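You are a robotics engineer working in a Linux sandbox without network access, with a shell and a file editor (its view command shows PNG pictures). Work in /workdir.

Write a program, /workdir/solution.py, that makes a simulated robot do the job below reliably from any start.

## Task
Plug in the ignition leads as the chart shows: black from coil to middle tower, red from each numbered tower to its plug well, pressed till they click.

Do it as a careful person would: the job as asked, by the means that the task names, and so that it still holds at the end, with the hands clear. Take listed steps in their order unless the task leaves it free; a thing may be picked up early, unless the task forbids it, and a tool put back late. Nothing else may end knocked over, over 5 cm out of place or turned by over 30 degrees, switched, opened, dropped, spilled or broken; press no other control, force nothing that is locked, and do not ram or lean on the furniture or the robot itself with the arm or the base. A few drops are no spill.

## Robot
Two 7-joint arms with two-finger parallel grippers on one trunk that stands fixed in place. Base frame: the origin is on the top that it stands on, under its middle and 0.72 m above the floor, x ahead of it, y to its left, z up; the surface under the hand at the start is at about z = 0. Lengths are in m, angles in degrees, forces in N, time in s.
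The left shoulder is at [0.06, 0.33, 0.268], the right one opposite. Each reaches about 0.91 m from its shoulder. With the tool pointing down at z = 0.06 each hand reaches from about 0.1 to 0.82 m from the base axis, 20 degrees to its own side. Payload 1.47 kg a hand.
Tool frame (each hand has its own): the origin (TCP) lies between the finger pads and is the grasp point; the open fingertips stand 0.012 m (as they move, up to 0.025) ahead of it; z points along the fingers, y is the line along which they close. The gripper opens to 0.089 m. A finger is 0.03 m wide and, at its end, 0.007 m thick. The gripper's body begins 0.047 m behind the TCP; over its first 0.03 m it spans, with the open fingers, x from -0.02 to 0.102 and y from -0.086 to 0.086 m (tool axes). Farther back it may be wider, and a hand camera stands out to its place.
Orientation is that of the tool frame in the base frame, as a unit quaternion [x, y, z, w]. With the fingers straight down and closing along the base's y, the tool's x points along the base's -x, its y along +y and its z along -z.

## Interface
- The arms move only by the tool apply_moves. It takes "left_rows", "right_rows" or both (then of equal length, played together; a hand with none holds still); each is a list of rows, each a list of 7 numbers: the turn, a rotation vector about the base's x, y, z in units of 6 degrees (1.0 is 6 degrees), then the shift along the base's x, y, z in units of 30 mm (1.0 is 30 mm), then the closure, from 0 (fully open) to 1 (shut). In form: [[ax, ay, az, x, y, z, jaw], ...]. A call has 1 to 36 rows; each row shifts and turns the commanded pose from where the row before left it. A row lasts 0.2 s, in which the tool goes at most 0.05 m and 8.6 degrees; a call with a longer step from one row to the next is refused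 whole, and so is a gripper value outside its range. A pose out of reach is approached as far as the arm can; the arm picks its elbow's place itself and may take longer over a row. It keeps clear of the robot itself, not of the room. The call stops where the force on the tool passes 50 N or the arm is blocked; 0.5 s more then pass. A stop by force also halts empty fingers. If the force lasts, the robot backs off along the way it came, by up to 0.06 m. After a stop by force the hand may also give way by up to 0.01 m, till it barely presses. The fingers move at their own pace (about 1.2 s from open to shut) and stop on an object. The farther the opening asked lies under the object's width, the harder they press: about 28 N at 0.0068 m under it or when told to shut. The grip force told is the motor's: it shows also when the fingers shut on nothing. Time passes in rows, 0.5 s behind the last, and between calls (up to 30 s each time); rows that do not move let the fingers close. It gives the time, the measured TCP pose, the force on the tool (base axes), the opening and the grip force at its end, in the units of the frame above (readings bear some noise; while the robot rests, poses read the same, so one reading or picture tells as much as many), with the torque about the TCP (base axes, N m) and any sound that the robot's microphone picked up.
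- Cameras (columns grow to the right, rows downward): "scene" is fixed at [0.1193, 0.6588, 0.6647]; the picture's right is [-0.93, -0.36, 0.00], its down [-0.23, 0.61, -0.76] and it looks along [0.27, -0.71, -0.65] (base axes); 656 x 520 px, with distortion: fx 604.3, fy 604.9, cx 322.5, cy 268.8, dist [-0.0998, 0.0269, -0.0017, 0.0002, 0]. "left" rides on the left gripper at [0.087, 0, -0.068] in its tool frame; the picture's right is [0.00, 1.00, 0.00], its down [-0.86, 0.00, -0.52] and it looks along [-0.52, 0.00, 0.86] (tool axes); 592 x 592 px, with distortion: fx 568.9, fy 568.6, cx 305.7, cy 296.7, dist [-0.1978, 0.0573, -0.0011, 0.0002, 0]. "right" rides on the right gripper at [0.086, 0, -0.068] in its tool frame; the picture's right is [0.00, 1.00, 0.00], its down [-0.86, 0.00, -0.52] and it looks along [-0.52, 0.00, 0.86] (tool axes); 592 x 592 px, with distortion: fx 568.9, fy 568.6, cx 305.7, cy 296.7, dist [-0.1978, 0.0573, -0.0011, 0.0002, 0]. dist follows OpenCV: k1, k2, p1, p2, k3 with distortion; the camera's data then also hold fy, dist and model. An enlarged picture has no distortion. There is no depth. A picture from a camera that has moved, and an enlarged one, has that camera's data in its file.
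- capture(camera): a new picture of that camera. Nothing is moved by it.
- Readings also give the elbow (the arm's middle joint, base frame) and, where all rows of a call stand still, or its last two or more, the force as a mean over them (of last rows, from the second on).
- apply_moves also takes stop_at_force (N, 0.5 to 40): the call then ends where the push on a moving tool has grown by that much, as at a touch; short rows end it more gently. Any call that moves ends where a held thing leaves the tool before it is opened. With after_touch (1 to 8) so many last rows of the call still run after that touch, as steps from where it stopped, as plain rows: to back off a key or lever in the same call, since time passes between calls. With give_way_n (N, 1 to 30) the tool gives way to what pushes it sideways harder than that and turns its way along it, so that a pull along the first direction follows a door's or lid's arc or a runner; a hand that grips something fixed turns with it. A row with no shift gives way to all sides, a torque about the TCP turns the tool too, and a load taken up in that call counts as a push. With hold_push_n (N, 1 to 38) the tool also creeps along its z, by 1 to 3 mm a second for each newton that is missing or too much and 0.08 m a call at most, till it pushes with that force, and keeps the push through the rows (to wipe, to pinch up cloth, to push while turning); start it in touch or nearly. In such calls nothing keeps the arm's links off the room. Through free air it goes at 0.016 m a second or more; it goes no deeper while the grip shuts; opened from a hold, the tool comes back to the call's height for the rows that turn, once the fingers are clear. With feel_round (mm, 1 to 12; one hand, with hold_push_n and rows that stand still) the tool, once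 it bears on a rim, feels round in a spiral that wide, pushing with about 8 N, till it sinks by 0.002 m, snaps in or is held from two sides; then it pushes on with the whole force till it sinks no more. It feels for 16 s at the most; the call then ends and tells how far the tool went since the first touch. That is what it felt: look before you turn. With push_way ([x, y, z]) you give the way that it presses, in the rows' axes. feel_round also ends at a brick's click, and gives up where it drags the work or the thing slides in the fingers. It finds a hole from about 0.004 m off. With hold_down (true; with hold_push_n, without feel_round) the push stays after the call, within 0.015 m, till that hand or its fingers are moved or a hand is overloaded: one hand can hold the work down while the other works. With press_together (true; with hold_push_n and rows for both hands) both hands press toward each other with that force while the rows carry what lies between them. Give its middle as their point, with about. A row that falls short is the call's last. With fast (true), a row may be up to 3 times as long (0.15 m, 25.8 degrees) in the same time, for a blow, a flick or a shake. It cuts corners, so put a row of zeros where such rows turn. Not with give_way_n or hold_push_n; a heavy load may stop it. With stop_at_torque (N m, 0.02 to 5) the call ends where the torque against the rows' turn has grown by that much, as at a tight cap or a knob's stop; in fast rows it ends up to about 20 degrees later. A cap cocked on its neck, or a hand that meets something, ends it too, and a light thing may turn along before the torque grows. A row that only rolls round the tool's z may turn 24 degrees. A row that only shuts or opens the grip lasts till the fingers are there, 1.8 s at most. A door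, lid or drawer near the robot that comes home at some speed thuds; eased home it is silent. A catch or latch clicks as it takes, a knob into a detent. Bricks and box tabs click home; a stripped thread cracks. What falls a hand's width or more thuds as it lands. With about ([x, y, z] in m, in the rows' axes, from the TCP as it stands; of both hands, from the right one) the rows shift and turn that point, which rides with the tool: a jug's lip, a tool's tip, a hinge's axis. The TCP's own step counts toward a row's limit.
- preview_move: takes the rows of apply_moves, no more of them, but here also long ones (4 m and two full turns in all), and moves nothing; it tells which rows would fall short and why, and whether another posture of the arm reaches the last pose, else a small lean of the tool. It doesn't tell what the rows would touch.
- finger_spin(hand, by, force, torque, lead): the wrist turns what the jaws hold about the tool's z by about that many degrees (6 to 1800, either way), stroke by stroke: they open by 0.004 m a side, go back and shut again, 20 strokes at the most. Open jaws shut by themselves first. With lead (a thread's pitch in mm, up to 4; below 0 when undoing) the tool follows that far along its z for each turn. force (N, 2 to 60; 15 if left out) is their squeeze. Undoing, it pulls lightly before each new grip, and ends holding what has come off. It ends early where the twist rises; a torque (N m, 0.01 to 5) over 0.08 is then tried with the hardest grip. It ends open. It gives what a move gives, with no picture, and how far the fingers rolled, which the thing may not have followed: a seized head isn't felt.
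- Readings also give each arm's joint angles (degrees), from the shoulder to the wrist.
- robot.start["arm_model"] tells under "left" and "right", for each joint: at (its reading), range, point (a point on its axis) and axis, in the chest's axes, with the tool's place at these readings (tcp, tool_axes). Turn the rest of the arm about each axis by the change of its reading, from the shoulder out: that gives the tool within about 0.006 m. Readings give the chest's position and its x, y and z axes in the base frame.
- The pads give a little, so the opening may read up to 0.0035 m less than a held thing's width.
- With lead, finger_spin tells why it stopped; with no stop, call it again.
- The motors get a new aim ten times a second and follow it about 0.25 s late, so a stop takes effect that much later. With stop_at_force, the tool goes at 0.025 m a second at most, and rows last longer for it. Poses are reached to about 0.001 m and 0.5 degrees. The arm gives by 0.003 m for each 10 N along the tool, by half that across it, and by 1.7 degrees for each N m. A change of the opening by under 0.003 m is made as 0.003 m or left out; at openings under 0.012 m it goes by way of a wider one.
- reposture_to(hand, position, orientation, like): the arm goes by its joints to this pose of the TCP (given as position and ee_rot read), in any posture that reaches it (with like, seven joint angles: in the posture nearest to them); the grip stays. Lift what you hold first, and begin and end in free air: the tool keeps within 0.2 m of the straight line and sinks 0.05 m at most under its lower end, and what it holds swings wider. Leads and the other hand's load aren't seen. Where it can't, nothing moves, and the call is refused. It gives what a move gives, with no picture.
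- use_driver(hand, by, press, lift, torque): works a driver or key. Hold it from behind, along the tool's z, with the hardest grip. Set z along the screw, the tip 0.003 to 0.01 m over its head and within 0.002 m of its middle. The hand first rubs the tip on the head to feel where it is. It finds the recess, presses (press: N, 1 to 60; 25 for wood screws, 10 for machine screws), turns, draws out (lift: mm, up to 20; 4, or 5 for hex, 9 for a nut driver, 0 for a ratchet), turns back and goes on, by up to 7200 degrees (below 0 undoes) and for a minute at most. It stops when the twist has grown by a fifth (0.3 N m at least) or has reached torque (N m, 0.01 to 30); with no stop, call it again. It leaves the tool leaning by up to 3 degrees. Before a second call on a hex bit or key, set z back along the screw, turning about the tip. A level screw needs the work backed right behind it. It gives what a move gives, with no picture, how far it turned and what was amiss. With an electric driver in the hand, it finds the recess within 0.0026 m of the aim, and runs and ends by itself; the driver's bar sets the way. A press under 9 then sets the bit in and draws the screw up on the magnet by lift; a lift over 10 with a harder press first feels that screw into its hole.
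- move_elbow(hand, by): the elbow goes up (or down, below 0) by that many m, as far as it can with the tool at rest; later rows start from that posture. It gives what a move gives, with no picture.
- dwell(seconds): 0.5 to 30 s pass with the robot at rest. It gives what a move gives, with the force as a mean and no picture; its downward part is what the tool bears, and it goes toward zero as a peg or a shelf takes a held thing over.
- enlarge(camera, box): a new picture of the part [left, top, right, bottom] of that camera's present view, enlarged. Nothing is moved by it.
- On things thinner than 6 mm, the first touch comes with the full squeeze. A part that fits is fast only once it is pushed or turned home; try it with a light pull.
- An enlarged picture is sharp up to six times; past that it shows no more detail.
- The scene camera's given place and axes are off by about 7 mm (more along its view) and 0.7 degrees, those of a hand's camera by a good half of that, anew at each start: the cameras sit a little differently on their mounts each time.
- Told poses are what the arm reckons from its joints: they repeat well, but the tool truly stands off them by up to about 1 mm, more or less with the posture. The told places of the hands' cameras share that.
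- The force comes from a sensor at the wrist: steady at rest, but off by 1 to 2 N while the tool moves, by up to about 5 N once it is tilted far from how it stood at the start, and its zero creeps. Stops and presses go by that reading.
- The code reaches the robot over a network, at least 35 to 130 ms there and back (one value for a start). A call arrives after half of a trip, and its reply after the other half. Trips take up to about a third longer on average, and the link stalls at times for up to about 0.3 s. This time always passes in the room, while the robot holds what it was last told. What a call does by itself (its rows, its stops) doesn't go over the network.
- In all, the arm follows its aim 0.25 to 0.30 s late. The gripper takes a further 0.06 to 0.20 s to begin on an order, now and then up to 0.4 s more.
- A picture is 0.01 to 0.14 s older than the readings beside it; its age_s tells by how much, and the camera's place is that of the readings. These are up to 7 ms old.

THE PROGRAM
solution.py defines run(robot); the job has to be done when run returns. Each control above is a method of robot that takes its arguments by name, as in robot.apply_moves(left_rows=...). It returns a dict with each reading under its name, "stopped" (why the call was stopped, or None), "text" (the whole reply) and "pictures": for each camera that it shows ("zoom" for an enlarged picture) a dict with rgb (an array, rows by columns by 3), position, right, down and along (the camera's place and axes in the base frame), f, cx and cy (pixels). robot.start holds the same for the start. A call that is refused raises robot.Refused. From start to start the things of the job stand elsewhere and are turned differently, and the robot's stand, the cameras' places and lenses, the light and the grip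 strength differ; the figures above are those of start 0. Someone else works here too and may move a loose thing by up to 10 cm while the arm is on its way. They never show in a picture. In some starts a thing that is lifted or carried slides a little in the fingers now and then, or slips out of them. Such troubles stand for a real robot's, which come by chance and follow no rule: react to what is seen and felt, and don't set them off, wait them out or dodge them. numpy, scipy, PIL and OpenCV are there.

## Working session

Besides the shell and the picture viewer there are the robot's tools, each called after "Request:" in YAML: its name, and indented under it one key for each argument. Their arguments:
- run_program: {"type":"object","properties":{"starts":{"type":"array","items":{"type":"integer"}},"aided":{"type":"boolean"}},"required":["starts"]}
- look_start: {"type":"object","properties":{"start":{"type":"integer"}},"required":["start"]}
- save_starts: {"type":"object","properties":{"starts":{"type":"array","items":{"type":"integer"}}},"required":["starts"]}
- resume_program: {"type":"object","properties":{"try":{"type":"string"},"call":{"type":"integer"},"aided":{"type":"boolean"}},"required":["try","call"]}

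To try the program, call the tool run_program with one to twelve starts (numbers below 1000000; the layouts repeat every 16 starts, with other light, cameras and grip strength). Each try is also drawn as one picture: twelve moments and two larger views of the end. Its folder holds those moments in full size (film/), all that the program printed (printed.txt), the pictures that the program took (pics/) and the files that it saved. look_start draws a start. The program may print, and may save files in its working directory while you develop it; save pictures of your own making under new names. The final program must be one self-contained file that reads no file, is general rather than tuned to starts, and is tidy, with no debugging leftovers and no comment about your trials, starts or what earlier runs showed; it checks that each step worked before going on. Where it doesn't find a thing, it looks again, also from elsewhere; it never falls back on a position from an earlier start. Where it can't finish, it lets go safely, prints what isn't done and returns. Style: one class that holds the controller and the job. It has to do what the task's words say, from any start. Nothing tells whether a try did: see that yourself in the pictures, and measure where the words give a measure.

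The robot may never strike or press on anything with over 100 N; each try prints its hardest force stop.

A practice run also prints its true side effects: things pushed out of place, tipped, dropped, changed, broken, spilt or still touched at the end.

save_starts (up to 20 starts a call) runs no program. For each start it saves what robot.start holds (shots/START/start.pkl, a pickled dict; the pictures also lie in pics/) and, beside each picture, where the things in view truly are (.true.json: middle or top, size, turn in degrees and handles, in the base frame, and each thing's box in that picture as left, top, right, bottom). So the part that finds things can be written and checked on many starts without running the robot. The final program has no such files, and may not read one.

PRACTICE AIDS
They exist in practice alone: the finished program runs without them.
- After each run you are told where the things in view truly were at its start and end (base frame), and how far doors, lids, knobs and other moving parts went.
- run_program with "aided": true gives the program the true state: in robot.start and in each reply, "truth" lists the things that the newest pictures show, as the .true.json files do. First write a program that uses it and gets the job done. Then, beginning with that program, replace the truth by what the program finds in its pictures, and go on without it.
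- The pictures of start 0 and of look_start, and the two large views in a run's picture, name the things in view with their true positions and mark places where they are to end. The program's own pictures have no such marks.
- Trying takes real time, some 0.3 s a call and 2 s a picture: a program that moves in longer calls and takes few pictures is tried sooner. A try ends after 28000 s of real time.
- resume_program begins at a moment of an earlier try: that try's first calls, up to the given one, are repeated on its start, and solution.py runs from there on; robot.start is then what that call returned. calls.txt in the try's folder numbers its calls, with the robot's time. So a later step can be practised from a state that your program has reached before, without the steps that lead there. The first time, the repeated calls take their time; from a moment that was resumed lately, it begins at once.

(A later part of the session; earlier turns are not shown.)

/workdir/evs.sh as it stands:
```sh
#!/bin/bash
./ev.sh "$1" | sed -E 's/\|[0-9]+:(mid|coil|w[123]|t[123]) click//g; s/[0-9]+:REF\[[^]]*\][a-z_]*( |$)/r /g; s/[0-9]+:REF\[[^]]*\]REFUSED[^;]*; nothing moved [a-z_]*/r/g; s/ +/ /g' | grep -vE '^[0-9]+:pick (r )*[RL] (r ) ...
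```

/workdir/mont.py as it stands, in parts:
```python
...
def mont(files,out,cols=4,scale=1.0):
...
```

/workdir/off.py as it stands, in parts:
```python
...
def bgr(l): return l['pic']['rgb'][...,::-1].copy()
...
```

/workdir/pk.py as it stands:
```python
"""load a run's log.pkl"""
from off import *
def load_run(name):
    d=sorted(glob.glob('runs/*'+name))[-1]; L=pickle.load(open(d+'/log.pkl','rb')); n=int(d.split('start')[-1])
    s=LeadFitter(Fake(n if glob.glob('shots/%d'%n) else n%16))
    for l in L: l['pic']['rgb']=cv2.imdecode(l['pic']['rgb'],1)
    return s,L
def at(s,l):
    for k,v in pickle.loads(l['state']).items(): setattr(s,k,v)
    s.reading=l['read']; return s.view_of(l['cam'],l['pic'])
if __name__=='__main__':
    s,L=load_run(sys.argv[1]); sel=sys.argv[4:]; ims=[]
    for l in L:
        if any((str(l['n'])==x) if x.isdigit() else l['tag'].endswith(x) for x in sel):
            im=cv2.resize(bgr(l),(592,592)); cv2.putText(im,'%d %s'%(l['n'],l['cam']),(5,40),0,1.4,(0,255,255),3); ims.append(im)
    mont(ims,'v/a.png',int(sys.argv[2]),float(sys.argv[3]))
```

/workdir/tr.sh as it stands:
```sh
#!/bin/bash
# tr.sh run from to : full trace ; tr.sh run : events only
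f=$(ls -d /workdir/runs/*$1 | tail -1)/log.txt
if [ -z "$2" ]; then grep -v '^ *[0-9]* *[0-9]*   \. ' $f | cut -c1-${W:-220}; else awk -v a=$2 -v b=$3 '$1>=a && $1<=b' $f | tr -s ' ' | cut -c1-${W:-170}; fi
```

Request:
run_program:
  starts: [22,24,26,2,13,14,15,16,19,21,23,31]
  aided: true

```text
start 22: the program ran to its end; ended at 707 s after 412 calls; force stops 0; side effects: none; picture: runs/020_start22/film.png
truly, at the start (base frame, m): coil lead middle [0.279, 0.097, 0.032]; short lead boot middle [0.153, 0.149, 0.009], turned 45.0 degrees; short lead boot middle [0.397, 0.046, 0.083], turned -177.0 degrees; spark plug lead middle [0.176, -0.047, 0.01]; short lead boot middle [0.126, 0.13, 0.008], turned -167.0 degrees; long lead boot middle [0.259, -0.22, 0.009], turned 28.0 degrees; spark plug lead middle [0.274, -0.029, 0.005]; short lead boot middle [0.243, 0.153, 0.009], turned 11.0 degrees; long lead boot middle [0.306, -0.219, 0.009], turned -168.0 degrees; spark plug lead middle [0.323, -0.02, 0.005]; short lead boot middle [0.29, 0.161, 0.009], turned 11.0 degrees; long lead boot middle [0.356, -0.211, 0.009], turned -168.0 degrees; ignition rig middle [0.414, 0.023, 0.046], turned -85.0 degrees; ignition chart middle [0.598, 0.057, 0.133], turned -81.0 degrees
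truly, at the end (base frame, m): coil lead middle [0.418, 0.13, 0.176]; short lead boot middle [0.401, 0.183, 0.104], turned -44.0 degrees; short lead boot middle [0.41, 0.084, 0.102], turned -123.0 degrees; spark plug lead middle [0.401, 0.018, 0.182]; short lead boot middle [0.379, 0.082, 0.098], turned -65.0 degrees; long lead boot middle [0.418, -0.032, 0.064], turned -86.0 degrees; spark plug lead middle [0.428, -0.011, 0.162]; short lead boot middle [0.421, 0.112, 0.098], turned 8.0 degrees; long lead boot middle [0.427, -0.131, 0.064], turned -136.0 degrees; spark plug lead middle [0.421, -0.017, 0.179]; short lead boot middle [0.425, 0.06, 0.098], turned 140.0 degrees; long lead boot middle [0.423, -0.082, 0.063], turned 171.0 degrees; ignition rig middle [0.414, 0.023, 0.046], turned -85.0 degrees
Setback: lost.
Setback: the left hand has no hold on its boot.
All leads are plugged in.
plugged 8 real 1042 s

start 24: the program ran to its end; ended at 648 s after 361 calls; force stops 0; side effects: none; picture: runs/020_start24/film.png
truly, at the start (base frame, m): coil lead middle [0.171, 0.1, 0.005]; short lead boot middle [0.195, 0.237, 0.009], turned -1.0 degrees; short lead boot middle [0.147, -0.038, 0.009], turned 168.0 degrees; spark plug lead middle [0.226, -0.108, 0.005]; short lead boot middle [0.187, 0.073, 0.009], turned -177.0 degrees; long lead boot middle [0.256, -0.298, 0.009], turned 6.0 degrees; spark plug lead middle [0.222, -0.043, 0.008]; short lead boot middle [0.254, 0.139, 0.008], turned -10.0 degrees; long lead boot middle [0.173, -0.23, 0.009], turned 166.0 degrees; spark plug lead middle [0.293, 0.073, 0.005]; short lead boot middle [0.312, 0.256, 0.009], turned -4.0 degrees; long lead boot middle [0.272, -0.119, 0.009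], turned 176.0 degrees; ignition rig middle [0.395, 0.01, 0.046], turned -97.0 degrees; ignition chart middle [0.575, -0.071, 0.133], turned -94.0 degrees
truly, at the end (base frame, m): coil lead middle [0.422, 0.115, 0.177]; short lead boot middle [0.416, 0.17, 0.104], turned -64.0 degrees; short lead boot middle [0.404, 0.071, 0.103], turned -131.0 degrees; spark plug lead middle [0.386, 0.005, 0.181]; short lead boot middle [0.373, 0.076, 0.099], turned 16.0 degrees; long lead boot middle [0.388, -0.044, 0.063], turned -175.0 degrees; spark plug lead middle [0.396, -0.03, 0.179]; short lead boot middle [0.414, 0.044, 0.098], turned 131.0 degrees; long lead boot middle [0.382, -0.094, 0.063], turned -160.0 degrees; spark plug lead middle [0.402, -0.026, 0.162]; short lead boot middle [0.421, 0.096, 0.098], turned -16.0 degrees; long lead boot middle [0.376, -0.143, 0.063], turned -123.0 degrees; ignition rig middle [0.395, 0.01, 0.046], turned -97.0 degrees
Setback: fault.
Setback: fault.
All leads are plugged in.
plugged 8 real 982 s

start 26: the program ran to its end; ended at 792 s after 469 calls; force stops 0; side effects: none; picture: runs/020_start26/film.png
truly, at the start (base frame, m): coil lead middle [0.149, -0.04, 0.005]; short lead boot middle [0.109, 0.094, 0.009], turned 45.0 degrees; short lead boot middle [0.188, -0.173, 0.009], turned -166.0 degrees; spark plug lead middle [0.21, 0.021, 0.005]; short lead boot middle [0.157, 0.197, 0.009], turned 18.0 degrees; long lead boot middle [0.265, -0.165, 0.009], turned -162.0 degrees; spark plug lead middle [0.28, -0.06, 0.005]; short lead boot middle [0.258, 0.123, 0.009], turned 8.0 degrees; long lead boot middle [0.302, -0.252, 0.009], turned -171.0 degrees; spark plug lead middle [0.326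, -0.076, 0.005]; short lead boot middle [0.307, 0.107, 0.009], turned 7.0 degrees; long lead boot middle [0.346, -0.268, 0.009], turned -172.0 degrees; ignition rig middle [0.423, 0.022, 0.046], turned -75.0 degrees; ignition chart middle [0.615, 0.021, 0.133], turned -80.0 degrees; fuse box lid middle [0.418, -0.573, 0.03], turned -80.0 degrees; main fuse middle [0.297, -0.549, 0.006], turned -80.0 degrees
truly, at the end (base frame, m): coil lead middle [0.405, 0.128, 0.176]; short lead boot middle [0.381, 0.178, 0.104], turned -85.0 degrees; short lead boot middle [0.407, 0.082, 0.102], turned -94.0 degrees; spark plug lead middle [0.414, 0.011, 0.18]; short lead boot middle [0.377, 0.074, 0.098], turned -9.0 degrees; long lead boot middle [0.437, -0.031, 0.063], turned -151.0 degrees; spark plug lead middle [0.442, -0.008, 0.161]; short lead boot middle [0.413, 0.111, 0.098], turned 19.0 degrees; long lead boot middle [0.463, -0.127, 0.063], turned -124.0 degrees; spark plug lead middle [0.439, -0.016, 0.18]; short lead boot middle [0.427, 0.061, 0.098], turned 62.0 degrees; long lead boot middle [0.45, -0.079, 0.064], turned -82.0 degrees; ignition rig middle [0.423, 0.022, 0.046], turned -75.0 degrees
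Setback: laid.
Setback: the right hand did not get down to the boot.
Setback: fault.
All leads are plugged in.
plugged 8 real 1103 s

start 2: the program ran to its end; ended at 642 s after 376 calls; force stops 0; side effects: none; picture: runs/020_start2/film.png
truly, at the start (base frame, m): coil lead middle [0.148, 0.037, 0.005]; short lead boot middle [0.171, 0.175, 0.009], turned 18.0 degrees; short lead boot middle [0.124, -0.1, 0.009], turned 168.0 degrees; spark plug lead middle [0.283, -0.16, 0.005]; short lead boot middle [0.267, 0.024, 0.009], turned 6.0 degrees; long lead boot middle [0.298, -0.353, 0.009], turned -173.0 degrees; spark plug lead middle [0.247, -0.021, 0.005]; short lead boot middle [0.25, 0.164, 0.009], turned 0.0 degrees; long lead boot middle [0.243, -0.214, 0.009], turned -179.0 degrees; spark plug lead middle [0.309, -0.073, 0.005]; short lead boot middle [0.294, 0.111, 0.009], turned 6.0 degrees; long lead boot middle [0.323, -0.265, 0.009], turned -174.0 degrees; ignition chart middle [0.593, -0.015, 0.133], turned -86.0 degrees; ignition rig middle [0.403, -0.043, 0.046], turned -90.0 degrees; fuse box lid middle [0.333, -0.585, 0.03], turned -86.0 degrees
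truly, at the end (base frame, m): coil lead middle [0.415, 0.063, 0.177]; short lead boot middle [0.404, 0.117, 0.104], turned -60.0 degrees; short lead boot middle [0.404, 0.018, 0.102], turned -126.0 degrees; spark plug lead middle [0.414, -0.079, 0.162]; short lead boot middle [0.418, 0.044, 0.098], turned -63.0 degrees; long lead boot middle [0.402, -0.198, 0.063], turned -112.0 degrees; spark plug lead middle [0.408, -0.087, 0.18]; short lead boot middle [0.417, -0.008, 0.098], turned 45.0 degrees; long lead boot middle [0.402, -0.149, 0.065], turned 166.0 degrees; spark plug lead middle [0.391, -0.053, 0.181]; short lead boot middle [0.373, 0.018, 0.099], turned -29.0 degrees; long lead boot middle [0.402, -0.099, 0.064], turned -144.0 degrees; ignition rig middle [0.403, -0.043, 0.046], turned -90.0 degrees
Setback: fault.
All leads are plugged in.
plugged 8 real 991 s

start 13: the program ran to its end; ended at 741 s after 423 calls; force stops 0; side effects: none; picture: runs/020_start13/film.png
truly, at the start (base frame, m): coil lead middle [0.175, 0.016, 0.005]; short lead boot middle [0.153, 0.154, 0.009], turned 38.0 degrees; short lead boot middle [0.198, -0.121, 0.009], turned -173.0 degrees; spark plug lead middle [0.236, 0.089, 0.005]; short lead boot middle [0.211, 0.272, 0.009], turned 9.0 degrees; long lead boot middle [0.262, -0.102, 0.009], turned -170.0 degrees; spark plug lead middle [0.273, 0.104, 0.005]; short lead boot middle [0.243, 0.286, 0.009], turned 11.0 degrees; long lead boot middle [0.304, -0.086, 0.009], turned -169.0 degrees; spark plug lead middle [0.323, 0.067, 0.005]; short lead boot middle [0.287, 0.248, 0.009], turned 13.0 degrees; long lead boot middle [0.361, -0.122, 0.009], turned -167.0 degrees; ignition rig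 middle [0.41, 0.143, 0.046], turned -78.0 degrees; ignition chart middle [0.6, 0.142, 0.133], turned -83.0 degrees
truly, at the end (base frame, m): coil lead middle [0.397, 0.252, 0.177]; short lead boot middle [0.379, 0.301, 0.104], turned 178.0 degrees; short lead boot middle [0.399, 0.204, 0.102], turned 23.0 degrees; spark plug lead middle [0.426, 0.112, 0.161]; short lead boot middle [0.407, 0.232, 0.098], turned -20.0 degrees; long lead boot middle [0.441, -0.008, 0.063], turned -128.0 degrees; spark plug lead middle [0.422, 0.1, 0.179]; short lead boot middle [0.417, 0.181, 0.098], turned 50.0 degrees; long lead boot middle [0.431, 0.04, 0.063], turned -159.0 degrees; spark plug lead middle [0.397, 0.137, 0.181]; short lead boot middle [0.368, 0.198, 0.098], turned 123.0 degrees; long lead boot middle [0.421, 0.089, 0.063], turned -156.0 degrees; ignition rig middle [0.41, 0.143, 0.046], turned -78.0 degrees
Setback: the right hand has no hold on its boot.
Setback: no way for the right hand to carry its boot.
Setback: the left hand has no hold on its boot.
All leads are plugged in.
plugged 8 real 1055 s

start 14: the program ran to its end; ended at 616 s after 370 calls; force stops 0; side effects: none; picture: runs/020_start14/film.png
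truly, at the start (base frame, m): coil lead middle [0.148, -0.108, 0.005]; short lead boot middle [0.151, 0.032, 0.009], turned 27.0 degrees; short lead boot middle [0.146, -0.247, 0.009], turned 177.0 degrees; spark plug lead middle [0.272, 0.066, 0.005]; short lead boot middle [0.297, 0.249, 0.009], turned -7.0 degrees; long lead boot middle [0.245, -0.125, 0.009], turned 174.0 degrees; spark plug lead middle [0.332, -0.135, 0.005]; short lead boot middle [0.348, 0.049, 0.009], turned -4.0 degrees; long lead boot middle [0.315, -0.327, 0.009], turned 177.0 degrees; spark plug lead middle [0.287, -0.059, 0.005]; short lead boot middle [0.319, 0.123, 0.009], turned -9.0 degrees; long lead boot middle [0.252, -0.249, 0.009], turned 172.0 degrees; ignition rig middle [0.435, -0.023, 0.046], turned -100.0 degrees; ignition chart middle [0.613, -0.068, 0.133], turned -97.0 degrees
truly, at the end (base frame, m): coil lead middle [0.464, 0.08, 0.177]; short lead boot middle [0.462, 0.135, 0.104], turned -63.0 degrees; short lead boot middle [0.446, 0.037, 0.102], turned -129.0 degrees; spark plug lead middle [0.438, -0.06, 0.163]; short lead boot middle [0.464, 0.061, 0.099], turned -40.0 degrees; long lead boot middle [0.41, -0.176, 0.064], turned -126.0 degrees; spark plug lead middle [0.332, -0.135, 0.005]; short lead boot middle [0.348, 0.049, 0.009], turned -4.0 degrees; long lead boot middle [0.315, -0.327, 0.009], turned 177.0 degrees; spark plug lead middle [0.442, -0.031, 0.15]; short lead boot middle [0.489, 0.103, 0.072], turned -26.0 degrees; long lead boot middle [0.418, -0.127, 0.063], turned -179.0 degrees; fuse box lid middle [0.253, -0.58, 0.03], turned -97.0 degrees; main fuse middle [0.144, -0.522, 0.006], turned -97.0 degrees
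Setback: the left hand has no hold on its boot.
Setback: the boot is not where it was seen.
Setback: the left hand has no hold on its boot.
Setback: the loose boot is not where a hand can take it.
Setback: the loose boot is not where a hand can take it.
Setback: the loose boot is not where a hand can take it.
Setback: the loose boot is not where a hand can take it.
Setback: the loose boot is not where a hand can take it.
Setback: the loose boot is not where a hand can take it.
Setback: the loose boot is not where a hand can take it.
Traceback (most recent call last):
  File "solution.py", line 1449, in run
    try: s.run()
         ~~~~~^^
  File "solution.py", line 1338, in run
    if all(self.fit_lead(lead) for lead in LEADS):
       ~~~^^^^^^^^^^^^^^^^^^^^^^^^^^^^^^^^^^^^^^^
  File "solution.py", line 1338, in <genexpr>
    if all(self.fit_lead(lead) for lead in LEADS):
           ~~~~~~~~~~~~~^^^^^^
  File "solution.py", line 1400, in fit_lead
    assert super().fit_lead(lead),'lead failed'
           ~~~~~~~~~~~~~~~~^^^^^^
AssertionError: lead failed

plugged 5 real 825 s

start 15: the program ran to its end; ended at 1046 s after 581 calls; force stops 0; side effects: none; picture: runs/020_start15/film.png
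truly, at the start (base frame, m): coil lead middle [0.165, 0.096, 0.005]; short lead boot middle [0.185, 0.234, 0.009], turned 20.0 degrees; short lead boot middle [0.145, -0.042, 0.009], turned 170.0 degrees; spark plug lead middle [0.209, 0.002, 0.005]; short lead boot middle [0.246, 0.183, 0.009], turned -10.0 degrees; long lead boot middle [0.169, -0.186, 0.009], turned 170.0 degrees; spark plug lead middle [0.289, 0.098, 0.005]; short lead boot middle [0.327, 0.279, 0.009], turned -11.0 degrees; long lead boot middle [0.248, -0.091, 0.009], turned 170.0 degrees; spark plug lead middle [0.309, -0.092, 0.005]; short lead boot middle [0.327, 0.092, 0.009], turned -4.0 degrees; long lead boot middle [0.289, -0.284, 0.009], turned 176.0 degrees; ignition rig middle [0.416, -0.008, 0.046], turned -96.0 degrees; ignition chart middle [0.587, -0.025, 0.133], turned -96.0 degrees
truly, at the end (base frame, m): coil lead middle [0.444, 0.094, 0.174]; short lead boot middle [0.434, 0.152, 0.104], turned -14.0 degrees; short lead boot middle [0.423, 0.053, 0.102], turned 166.0 degrees; spark plug lead middle [0.416, -0.052, 0.179]; short lead boot middle [0.434, 0.026, 0.098], turned 32.0 degrees; long lead boot middle [0.404, -0.113, 0.063], turned 178.0 degrees; spark plug lead middle [0.404, -0.014, 0.181]; short lead boot middle [0.393, 0.057, 0.098], turned -1.0 degrees; long lead boot middle [0.409, -0.063, 0.063], turned -175.0 degrees; spark plug lead middle [0.423, -0.045, 0.162]; short lead boot middle [0.44, 0.077, 0.098], turned -9.0 degrees; long lead boot middle [0.398, -0.162, 0.063], turned -122.0 degrees; ignition rig middle [0.416, -0.008, 0.046], turned -96.0 degrees
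Setback: laid.
Setback: the left hand did not get down to the boot.
Setback: the right hand did not get down to the boot.
Setback: the left hand did not get down to the boot.
Setback: the left hand did not get down to the boot.
Setback: the right hand did not get down to the boot.
Setback: the left hand has no hold on its boot.
All leads are plugged in.
plugged 8 real 1321 s

start 16: the program ran to its end; ended at 844 s after 496 calls; force stops 0; side effects: none; picture: runs/020_start16/film.png
truly, at the start (base frame, m): coil lead middle [0.167, -0.025, 0.005]; short lead boot middle [0.175, 0.115, 0.009], turned 25.0 degrees; spark plug lead middle [0.226, -0.054, 0.005]; short lead boot middle [0.24, 0.13, 0.009], turned 168.0 degrees; spark plug lead middle [0.262, 0.067, 0.005]; short lead boot middle [0.265, 0.252, 0.009], turned 4.0 degrees; long lead boot middle [0.256, -0.126, 0.009], turned 179.0 degrees; spark plug lead middle [0.302, -0.007, 0.005]; short lead boot middle [0.31, 0.177, 0.009], turned -1.0 degrees; long lead boot middle [0.294, -0.2, 0.009], turned 180.0 degrees; ignition chart middle [0.61, 0.009, 0.133], turned -95.0 degrees; ignition rig middle [0.42, 0.06, 0.046], turned -100.0 degrees
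truly, at the end (base frame, m): coil lead middle [0.45, 0.168, 0.176]; short lead boot middle [0.448, 0.219, 0.104], turned 164.0 degrees; short lead boot middle [0.432, 0.121, 0.102], turned 1.0 degrees; spark plug lead middle [0.423, 0.025, 0.161]; short lead boot middle [0.449, 0.144, 0.098], turned -38.0 degrees; long lead boot middle [0.394, -0.092, 0.064], turned -158.0 degrees; spark plug lead middle [0.414, 0.015, 0.179]; short lead boot middle [0.44, 0.093, 0.098], turned 18.0 degrees; long lead boot middle [0.402, -0.043, 0.063], turned -179.0 degrees; spark plug lead middle [0.404, 0.067, 0.181]; short lead boot middle [0.401, 0.127, 0.098], turned 170.0 degrees; long lead boot middle [0.411, 0.006, 0.063], turned 30.0 degrees; ignition rig middle [0.42, 0.06, 0.046], turned -100.0 degrees
Setback: the right hand has no hold on its boot.
Setback: the right hand has no hold on its boot.
Setback: the left hand has no hold on its boot.
All leads are plugged in.
plugged 8 real 1164 s

start 19: the program ran to its end; ended at 635 s after 368 calls; force stops 0; side effects: none; picture: runs/020_start19/film.png
truly, at the start (base frame, m): coil lead middle [0.148, 0.074, 0.005]; short lead boot middle [0.134, 0.213, 0.009], turned 21.0 degrees; short lead boot middle [0.162, -0.065, 0.009], turned -176.0 degrees; spark plug lead middle [0.2, 0.028, 0.005]; short lead boot middle [0.217, 0.211, 0.009], turned -4.0 degrees; long lead boot middle [0.182, -0.165, 0.009], turned 177.0 degrees; spark plug lead middle [0.261, 0.126, 0.005]; short lead boot middle [0.274, 0.31, 0.009], turned -3.0 degrees; long lead boot middle [0.246, -0.067, 0.009], turned 178.0 degrees; spark plug lead middle [0.317, 0.006, 0.005]; short lead boot middle [0.327, 0.19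, 0.009], turned -2.0 degrees; long lead boot middle [0.306, -0.187, 0.009], turned 179.0 degrees; ignition rig middle [0.415, 0.021, 0.046], turned -92.0 degrees; ignition chart middle [0.597, 0.041, 0.133], turned -91.0 degrees
truly, at the end (base frame, m): coil lead middle [0.428, 0.13, 0.177]; short lead boot middle [0.42, 0.182, 0.104], turned -64.0 degrees; short lead boot middle [0.418, 0.083, 0.102], turned -59.0 degrees; spark plug lead middle [0.419, -0.024, 0.179]; short lead boot middle [0.43, 0.057, 0.098], turned 23.0 degrees; long lead boot middle [0.412, -0.084, 0.063], turned -177.0 degrees; spark plug lead middle [0.425, -0.014, 0.161]; short lead boot middle [0.432, 0.109, 0.098], turned -29.0 degrees; long lead boot middle [0.41, -0.133, 0.063], turned -143.0 degrees; spark plug lead middle [0.403, 0.013, 0.181]; short lead boot middle [0.387, 0.084, 0.098], turned -15.0 degrees; long lead boot middle [0.413, -0.034, 0.064], turned -172.0 degrees; ignition rig middle [0.415, 0.021, 0.046], turned -92.0 degrees
Setback: fault.
Setback: fault.
All leads are plugged in.
plugged 8 real 954 s

start 21: the program ran to its end; ended at 757 s after 432 calls; force stops 0; side effects: none; picture: runs/020_start21/film.png
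truly, at the start (base frame, m): coil lead middle [0.199, 0.078, 0.005]; short lead boot middle [0.198, 0.218, 0.009], turned 9.0 degrees; short lead boot middle [0.201, -0.061, 0.009], turned 178.0 degrees; spark plug lead middle [0.223, -0.014, 0.005]; short lead boot middle [0.27, 0.165, 0.009], turned 5.0 degrees; long lead boot middle [0.17, -0.199, 0.009], turned 168.0 degrees; spark plug lead middle [0.272, 0.067, 0.005]; short lead boot middle [0.301, 0.249, 0.009], turned 172.0 degrees; long lead boot middle [0.218, -0.118, 0.009], turned -22.0 degrees; spark plug lead middle [0.316, -0.038, 0.005]; short lead boot middle [0.378, 0.136, 0.009], turned -9.0 degrees; long lead boot middle [0.243, -0.216, 0.009], turned -31.0 degrees; ignition rig middle [0.452, -0.039, 0.046], turned -95.0 degrees; ignition chart middle [0.629, 0.017, 0.133], turned -94.0 degrees
truly, at the end (base frame, m): coil lead middle [0.474, 0.066, 0.176]; short lead boot middle [0.465, 0.121, 0.104], turned -55.0 degrees; short lead boot middle [0.458, 0.022, 0.102], turned -129.0 degrees; spark plug lead middle [0.441, -0.046, 0.181]; short lead boot middle [0.427, 0.025, 0.098], turned -33.0 degrees; long lead boot middle [0.447, -0.094, 0.063], turned -144.0 degrees; spark plug lead middle [0.455, -0.082, 0.18]; short lead boot middle [0.469, -0.004, 0.099], turned 35.0 degrees; long lead boot middle [0.443, -0.144, 0.064], turned -179.0 degrees; spark plug lead middle [0.461, -0.075, 0.162]; short lead boot middle [0.473, 0.047, 0.098], turned -25.0 degrees; long lead boot middle [0.439, -0.193, 0.063], turned -149.0 degrees; ignition rig middle [0.452, -0.039, 0.046], turned -95.0 degrees
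Setback: the left hand has no hold on its boot.
Setback: the boot is not where it was seen.
Setback: laid.
All leads are plugged in.
plugged 8 real 1109 s

start 23: the program ran to its end; ended at 799 s after 458 calls; force stops 0; side effects: none; picture: runs/020_start23/film.png
truly, at the start (base frame, m): coil lead middle [0.165, -0.17, 0.005]; short lead boot middle [0.136, -0.034, 0.009], turned 40.0 degrees; short lead boot middle [0.194, -0.306, 0.009], turned -170.0 degrees; spark plug lead middle [0.223, -0.048, 0.005]; short lead boot middle [0.186, 0.133, 0.009], turned 13.0 degrees; long lead boot middle [0.262, -0.237, 0.009], turned -166.0 degrees; spark plug lead middle [0.273, -0.082, 0.005]; short lead boot middle [0.236, 0.099, 0.009], turned 13.0 degrees; long lead boot middle [0.311, -0.271, 0.009], turned -166.0 degrees; spark plug lead middle [0.333, -0.133, 0.005]; short lead boot middle [0.291, 0.046, 0.009], turned 9.0 degrees; long lead boot middle [0.403, -0.312, 0.009], turned -153.0 degrees; ignition rig middle [0.401, -0.01, 0.046], turned -83.0 degrees; ignition chart middle [0.594, -0.01, 0.133], turned -79.0 degrees; fuse box lid middle [0.419, -0.614, 0.03], turned -78.0 degrees; main fuse middle [0.297, -0.593, 0.006], turned -78.0 degrees
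truly, at the end (base frame, m): coil lead middle [0.4, 0.098, 0.176]; short lead boot middle [0.381, 0.15, 0.104], turned -45.0 degrees; short lead boot middle [0.394, 0.052, 0.102], turned -123.0 degrees; spark plug lead middle [0.413, -0.052, 0.179]; short lead boot middle [0.411, 0.028, 0.098], turned 54.0 degrees; long lead boot middle [0.414, -0.114, 0.063], turned -162.0 degrees; spark plug lead middle [0.392, -0.02, 0.18]; short lead boot middle [0.363, 0.048, 0.098], turned -14.0 degrees; long lead boot middle [0.408, -0.064, 0.063], turned -167.0 degrees; spark plug lead middle [0.417, -0.044, 0.163]; short lead boot middle [0.404, 0.079, 0.098], turned -56.0 degrees; long lead boot middle [0.42, -0.163, 0.064], turned -124.0 degrees; ignition rig middle [0.401, -0.01, 0.046], turned -83.0 degrees
Setback: the left hand has no hold on its boot.
Setback: fault.
Setback: the boot did not go into the tower 3.
Setback: the boot did not go into the tower 3.
Setback: the boot did not go into the tower 3.
Setback: the boot did not go into the tower 3.
All leads are plugged in.
plugged 8 real 1281 s

start 31: the program ran to its end; ended at 794 s after 450 calls; force stops 0; side effects: none; picture: runs/020_start31/film.png
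truly, at the start (base frame, m): coil lead middle [0.165, 0.096, 0.005]; short lead boot middle [0.185, 0.234, 0.009], turned 20.0 degrees; short lead boot middle [0.145, -0.042, 0.009], turned 170.0 degrees; spark plug lead middle [0.209, 0.002, 0.005]; short lead boot middle [0.246, 0.183, 0.009], turned -10.0 degrees; long lead boot middle [0.169, -0.186, 0.009], turned 170.0 degrees; spark plug lead middle [0.289, 0.098, 0.005]; short lead boot middle [0.327, 0.279, 0.009], turned -11.0 degrees; long lead boot middle [0.248, -0.091, 0.009], turned 170.0 degrees; spark plug lead middle [0.309, -0.092, 0.005]; short lead boot middle [0.327, 0.092, 0.009], turned -4.0 degrees; long lead boot middle [0.289, -0.284, 0.009], turned 176.0 degrees; ignition chart middle [0.587, -0.025, 0.133], turned -96.0 degrees; ignition rig middle [0.416, -0.008, 0.046], turned -96.0 degrees
truly, at the end (base frame, m): coil lead middle [0.443, 0.094, 0.175]; short lead boot middle [0.434, 0.152, 0.104], turned 10.0 degrees; short lead boot middle [0.423, 0.053, 0.102], turned 151.0 degrees; spark plug lead middle [0.415, -0.052, 0.179]; short lead boot middle [0.434, 0.026, 0.098], turned 33.0 degrees; long lead boot middle [0.404, -0.113, 0.063], turned 178.0 degrees; spark plug lead middle [0.402, -0.015, 0.181]; short lead boot middle [0.392, 0.057, 0.098], turned -9.0 degrees; long lead boot middle [0.409, -0.063, 0.063], turned -174.0 degrees; spark plug lead middle [0.423, -0.044, 0.162]; short lead boot middle [0.44, 0.077, 0.098], turned -11.0 degrees; long lead boot middle [0.398, -0.162, 0.063], turned -121.0 degrees; ignition rig middle [0.416, -0.008, 0.046], turned -96.0 degrees
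Setback: the left hand has no hold on its boot.
Setback: fault.
Setback: the right hand has no hold on its boot.
Setback: fault.
All leads are plugged in.
plugged 8 real 1077 s
```

```bash
cd /workdir && for n in 13 15 23 21 26 2 24; do W=900 ./evs.sh "020_start$n" | grep -v "^<0 > find_rig> $"; done; python3 pk.py 020_start15 8 0.32 pick_up/take;  python3 -c "
import cv2
im=cv2.imread('v/a.png'); cv2.imwrite('v/a.png',im[:570])"
```

```text
== 020_start13
23:pick R <40 TROUBLE FAULT coil show right> <41 right ['take_hanging'] ['heard: thud, thud']> <46 TROUBLE the right hand has no hold on its boot take_hanging> 
46:pick R L <80 TROUBLE no way for the right hand to carry its boot plug/bring_to_socket/carry> |114:coil grip[-0.7, -0.5, 5.4]/6.1 click 
301:pick R (0,0,4) L (30,0,0) r <366 TROUBLE FAULT tower 1 wait left> <372 TROUBLE the left hand has no hold on its boot plug/bring_to_socket> <372 > take_loose_end left> L (30,0,0) |393:t1 ERR[ 7.2 1.4 -10.6] click <409 > check_sockets>
== 020_start15
22:pick L R <61 TROUBLE FAULT middle tower lay right> <61 > hand_back> <78 TROUBLE laid plug/bring_to_socket> 
78:pick spot_rig off None L <106 TROUBLE the left hand did not get down to the boot pick_up/take> 
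106:pick R <130 TROUBLE the right hand did not get down to the boot pick_up/take> 
130:pick L <155 TROUBLE the left hand did not get down to the boot pick_up/take> 
155:pick L <180 TROUBLE the left hand did not get down to the boot pick_up/take> 
180:pick spot_rig off None R <205 TROUBLE the right hand did not get down to the boot pick_up/take> 
291:pick R L (30,0,0) 
461:pick R r L (30,0,0) <498 TROUBLE FAULT well 1 other left> <504 TROUBLE the left hand has no hold on its boot plug/bring_to_socket> L (30,0,0) |525:w1 grip[-0.6, 0.1, 2.1]/6.5 click r <565 > check_sockets>
== 020_start23
21:pick R L <62 TROUBLE FAULT middle tower other left> <68 TROUBLE the left hand has no hold on its boot plug/bring_to_socket> L |90:mid grip[-0.4, -0.2, 1.0]/6.1 click 
128:pick L R <190 TROUBLE FAULT tower 3 over left> <193 TROUBLE fault plug/bring_to_socket> |194:t3 grip[4.2, -6.3, 1.6]/-1.1 feel <200 TROUBLE the boot did not go into the tower 3 plug> |200:t3 grip[4.0, -6.4, 1.8]/-0.5 feel <206 TROUBLE the boot did not go into the tower 3 plug> <206 > find_rig> spot_rig off None |221:t3 grip[3.9, -5.9, 2.2]/-0.0 feel <227 TROUBLE the boot did not go into the tower 3 plug> |227:t3 grip[4.2, -5.9, 2.1]/-0.1 feel <233 TROUBLE the boot did not go into the tower 3 plug> |233:t3 grip[4.3, -5.9, 1.8]/-0.3 feel stall stall click 
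277:pick R L r <309 right ['carry'] ["right hand out of reach, approached as far as the arm can: row 5 (row 5: the arm would meet the robot's bod> r <310 right ['carry'] ["right hand out of reach, approached as far as the arm can: row 1 (row 1: the arm would meet the robot's bod> r 
358:pick R L r <392 right ['carry'] ["right hand out of reach, approached as far as the arm can: row 8 (row 8: the arm would meet the robot's bod> r r <439 > check_sockets>
== 020_start21
22:pick L R <74 TROUBLE FAULT coil wait left> <80 TROUBLE the left hand has no hold on its boot plug/bring_to_socket> <80 > take_loose_end left> L <87 TROUBLE the boot is not where it was seen take_loose_end/take> <87 > take_loose_end left> L 
116:pick R L <154 TROUBLE FAULT well 3 lay right> <154 > hand_back> <170 TROUBLE laid plug/bring_to_socket> 
170:pick spot_rig off None R L 
335:pick L R (30,0,0) <417 > check_sockets>
== 020_start26
22:pick R L <58 TROUBLE FAULT middle tower lay right> <58 > hand_back> <79 TROUBLE laid plug/bring_to_socket> 
79:pick spot_rig off None R <106 TROUBLE the right hand did not get down to the boot pick_up/take> 
189:pick R L (30,0,0) 
277:pick R L |322:w2 <326 TROUBLE FAULT well 2 in right> <329 TROUBLE fault plug/enter> click 
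372:pick R L <455 > check_sockets>
== 020_start2
21:pick L R |55:mid grip[-0.2, 0.0, -1.3]/-8.4 stall click 
100:pick R L (30,0,0) <162 TROUBLE FAULT tower 3 over left> <165 TROUBLE fault plug/bring_to_socket> |166:t3 grip[4.1, -2.1, 8.7]/6.9 feel stall click 
198:pick R L |238:w2 feel click r 
279:pick L R (30,0,0) <361 > check_sockets>
== 020_start24
91:pick R L (30,0,0) |154:t3 feel <159 TROUBLE FAULT tower 3 in left> <162 TROUBLE fault plug/enter> click 
175:pick L R <212 TROUBLE FAULT well 2 over right> <215 TROUBLE fault plug/bring_to_socket> |215:w2 grip[10.9, 3.7, 2.2]/-9.0 feel click r 
262:pick R L (30,0,0) r <346 > check_sockets>
```

View /workdir/v/a.png

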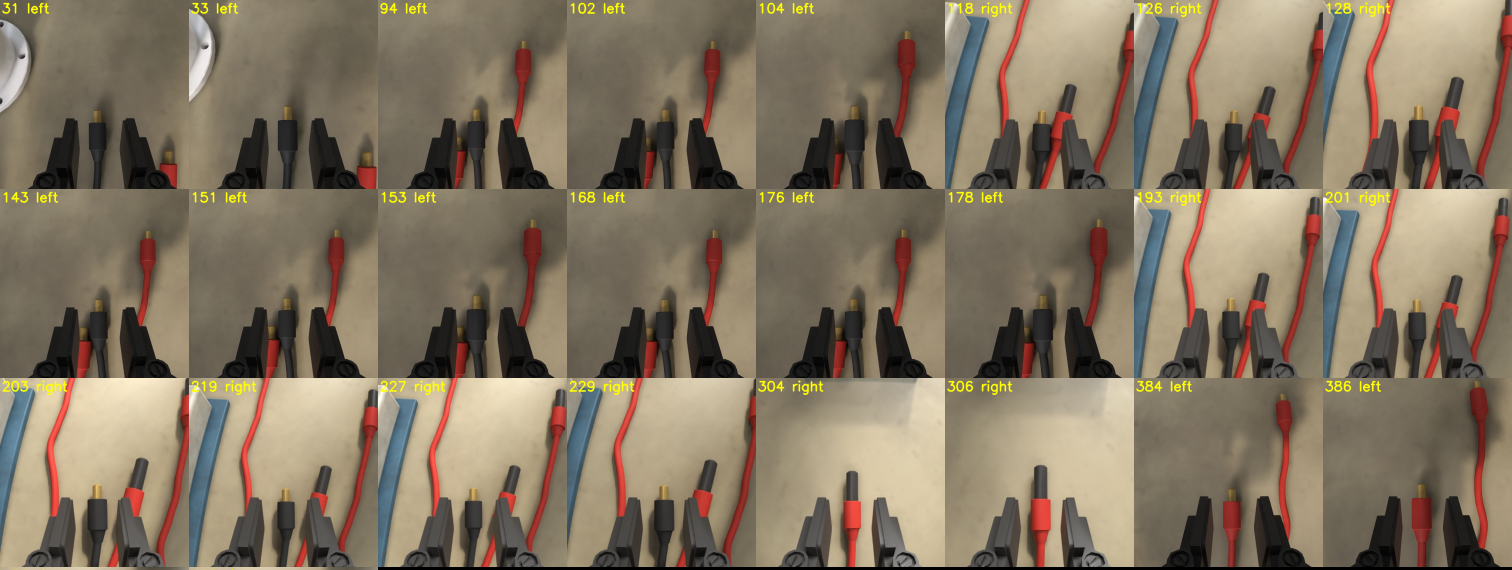

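```bash
cd /workdir && cat > pk2.py <<'E'
"""pk2.py cols scale run:n,n ..."""
from pk import *
ims=[]
for a in sys.argv[3:]:
    r,ns=a.split(':'); s,L=load_run(r)
    for l in L:
        if str(l['n']) in ns.split(','):
            im=cv2.resize(bgr(l),(592,592)); cv2.putText(im,'%s %d'%(r[:3]+'/'+r[9:],l['n']),(5,40),0,1.4,(0,255,255),3); ims.append(im)
mont(ims,'v/a.png',int(sys.argv[1]),float(sys.argv[2]))
E
python3 pk2.py 4 0.62 020_start23:195,196 019_start1:345,346 020_start24:216,217 020_start13:394,395;  W=170 ./tr.sh 020_start23 194 200; W=170 ./tr.sh 019_start1 345 348;  W=170 ./tr.sh 020_start13 74 84
```

```text
194 368 . repos right [ 485.3 -150.3 221.8] F [ 1. 0. -0.3] w 18.5/21.6 [ 14 4 -8 118 39 73 60] ['watch']
194 368 > aim left tower 3
196 368 held [0.67, 0.76, 0.66] err(ax,lat,deep) [ 0.3 -1.3 0.3] ang [-4. 0.3]
197 370 . apply left [383.5 75.4 145. ] F [ 1.3 1.6 -1.7] w 18.5/21.6 [-29 -27 84 144 149 -6 76] ['aim']
197 370 aim (2, array([-0.7, 0.6])) grip [ 4.2 -6.3 1.6] piv -1.1 rig [400.5 -9.3 -0. ] -82.7 ([0.401, -0.01, 0.046], -83.0)
198 372 . apply left [384. 76.1 139.4] F [ 0.3 1.4 -1.1] w 18.5/21.6 [-30 -28 86 144 150 -5 76] ['enter']
199 376 . apply left [380.9 79.8 133.4] F [ 1.4 0.6 -0.6] w 18.5/21.6 [-29 -30 86 147 150 -2 76] ['enter']
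199 376 NOTE left ['enter'] ['the left tool went since the first touch: [-0.0032, 0.0034, -0.0058]', 'stopped in row 2 (left hand): it sank and bears again, or is held fr
199 376 < enter None
200 378 . apply left [380.8 79.4 144.7] F [ 1.1 0.3 -1.9] w 18.5/21.6 [-26 -28 82 146 149 -4 76] ['plug']
200 378 TROUBLE the boot did not go into the tower 3 plug
200 378 > plug left
200 378 > aim left tower 3
346 608 held [0.65, 0.75, 0.65] err(ax,lat,deep) [-0.3 0.4 0.9] ang [-0. 1.1]
347 610 . apply left [376. 62.8 139. ] F [-0.9 -1. 0.3] w 18.4/21.6 [-24 -34 81 150 155 7 68] ['aim']
347 610 aim (2, array([-0.5, -0.3])) grip [-0.2 4.4 2.1] piv 4.7 rig [424.4 -13.2 0. ] -86.7 ([0.425, -0.013, 0.046], -86.0)
348 612 . apply left [375.7 62. 125.1] F [-2.9 -0.6 6. ] w 18.4/21.6 [-28 -36 86 151 157 10 68] ['enter']
348 612 < enter True
348 612 > press_home left tower 1
 74 143 . repos left [477.8 68.2 376.6] F [-0.4 -1.2 -1.4] w 40.5/16.7 [ 84 -29 -34 132 108 -19 21] ['approach']
 75 145 . repos left [253.3 153.7 233.1] F [-0.3 -0.3 0.3] w 40.5/16.7 [124 -28 -58 130 151 -70 0] ['approach']
 75 145 < approach (0, 0, 0)
 76 145 fit 1 black [262.6 131.4 161.1] [-14.6 70.8 -69.1] 0.76 err(ax,lat,deep) [ 0.8 -0.2 -2.9] ang [-1.7 2.2]
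 76 145 fit 1 black [262.6 131.3 160.9] [-14.7 70.9 -69. ] 0.76 err(ax,lat,deep) [ 0.9 -0.2 -3.1] ang [-1.7 2.2]
 77 147 . apply left [261.8 141. 215.1] F [-0.4 0.1 0.5] w 40.5/16.7 [131 -26 -69 127 154 -67 -4] ['take']
 78 147 fit 1 black [262.6 131.8 162.2] [-13.6 70.3 -69.8] 0.77 err(ax,lat,deep) [ 0.3 -0.4 -1.8] ang [-2.1 1.7]
 78 147 fit 1 black [262.6 131.9 162.3] [-13.7 70.4 -69.7] 0.77 err(ax,lat,deep) [ 0.3 -0.4 -1.7] ang [-2.1 1.8]
 79 149 . apply left [263.9 123.8 196.4] F [-0.1 0.2 0.3] w 40.5/16.7 [138 -23 -76 127 155 -63 -4] ['take']
 80 151 . apply left [263.8 123.8 196.3] F [-0.2 0. 0.3] w 16.7/16.7 [137 -23 -76 127 155 -63 -4] ['take']
 80 151 < take True
 80 151 > plug right
 80 151 TROUBLE no way for the right hand to carry its boot plug/bring_to_socket/carry
 80 151 > plug right
 81 156 . repos right [318.1 -73.4 251.5] F [ 0.5 -0.8 -0.8] w 16.7/16.7 [ 57 -25 -17 138 6 63 109] ['carry']
 82 157 . repos right [328.6 -46.5 238. ] F [ 0.8 -1.2 -1.1] w 16.7/16.7 [ 58 -19 -19 136 14 59 110] ['carry']
 83 158 . repos right [338.9 -19.5 224.5] F [ 0.9 -2. -0.7] w 16.7/16.7 [ 57 -17 -14 137 10 50 120] ['carry']
 84 161 . repos left [270.9 190.1 195.6] F [-0.4 -0.5 0.1] w 16.7/16.7 [ 92 -37 -39 146 148 -53 9] ['carry']
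```

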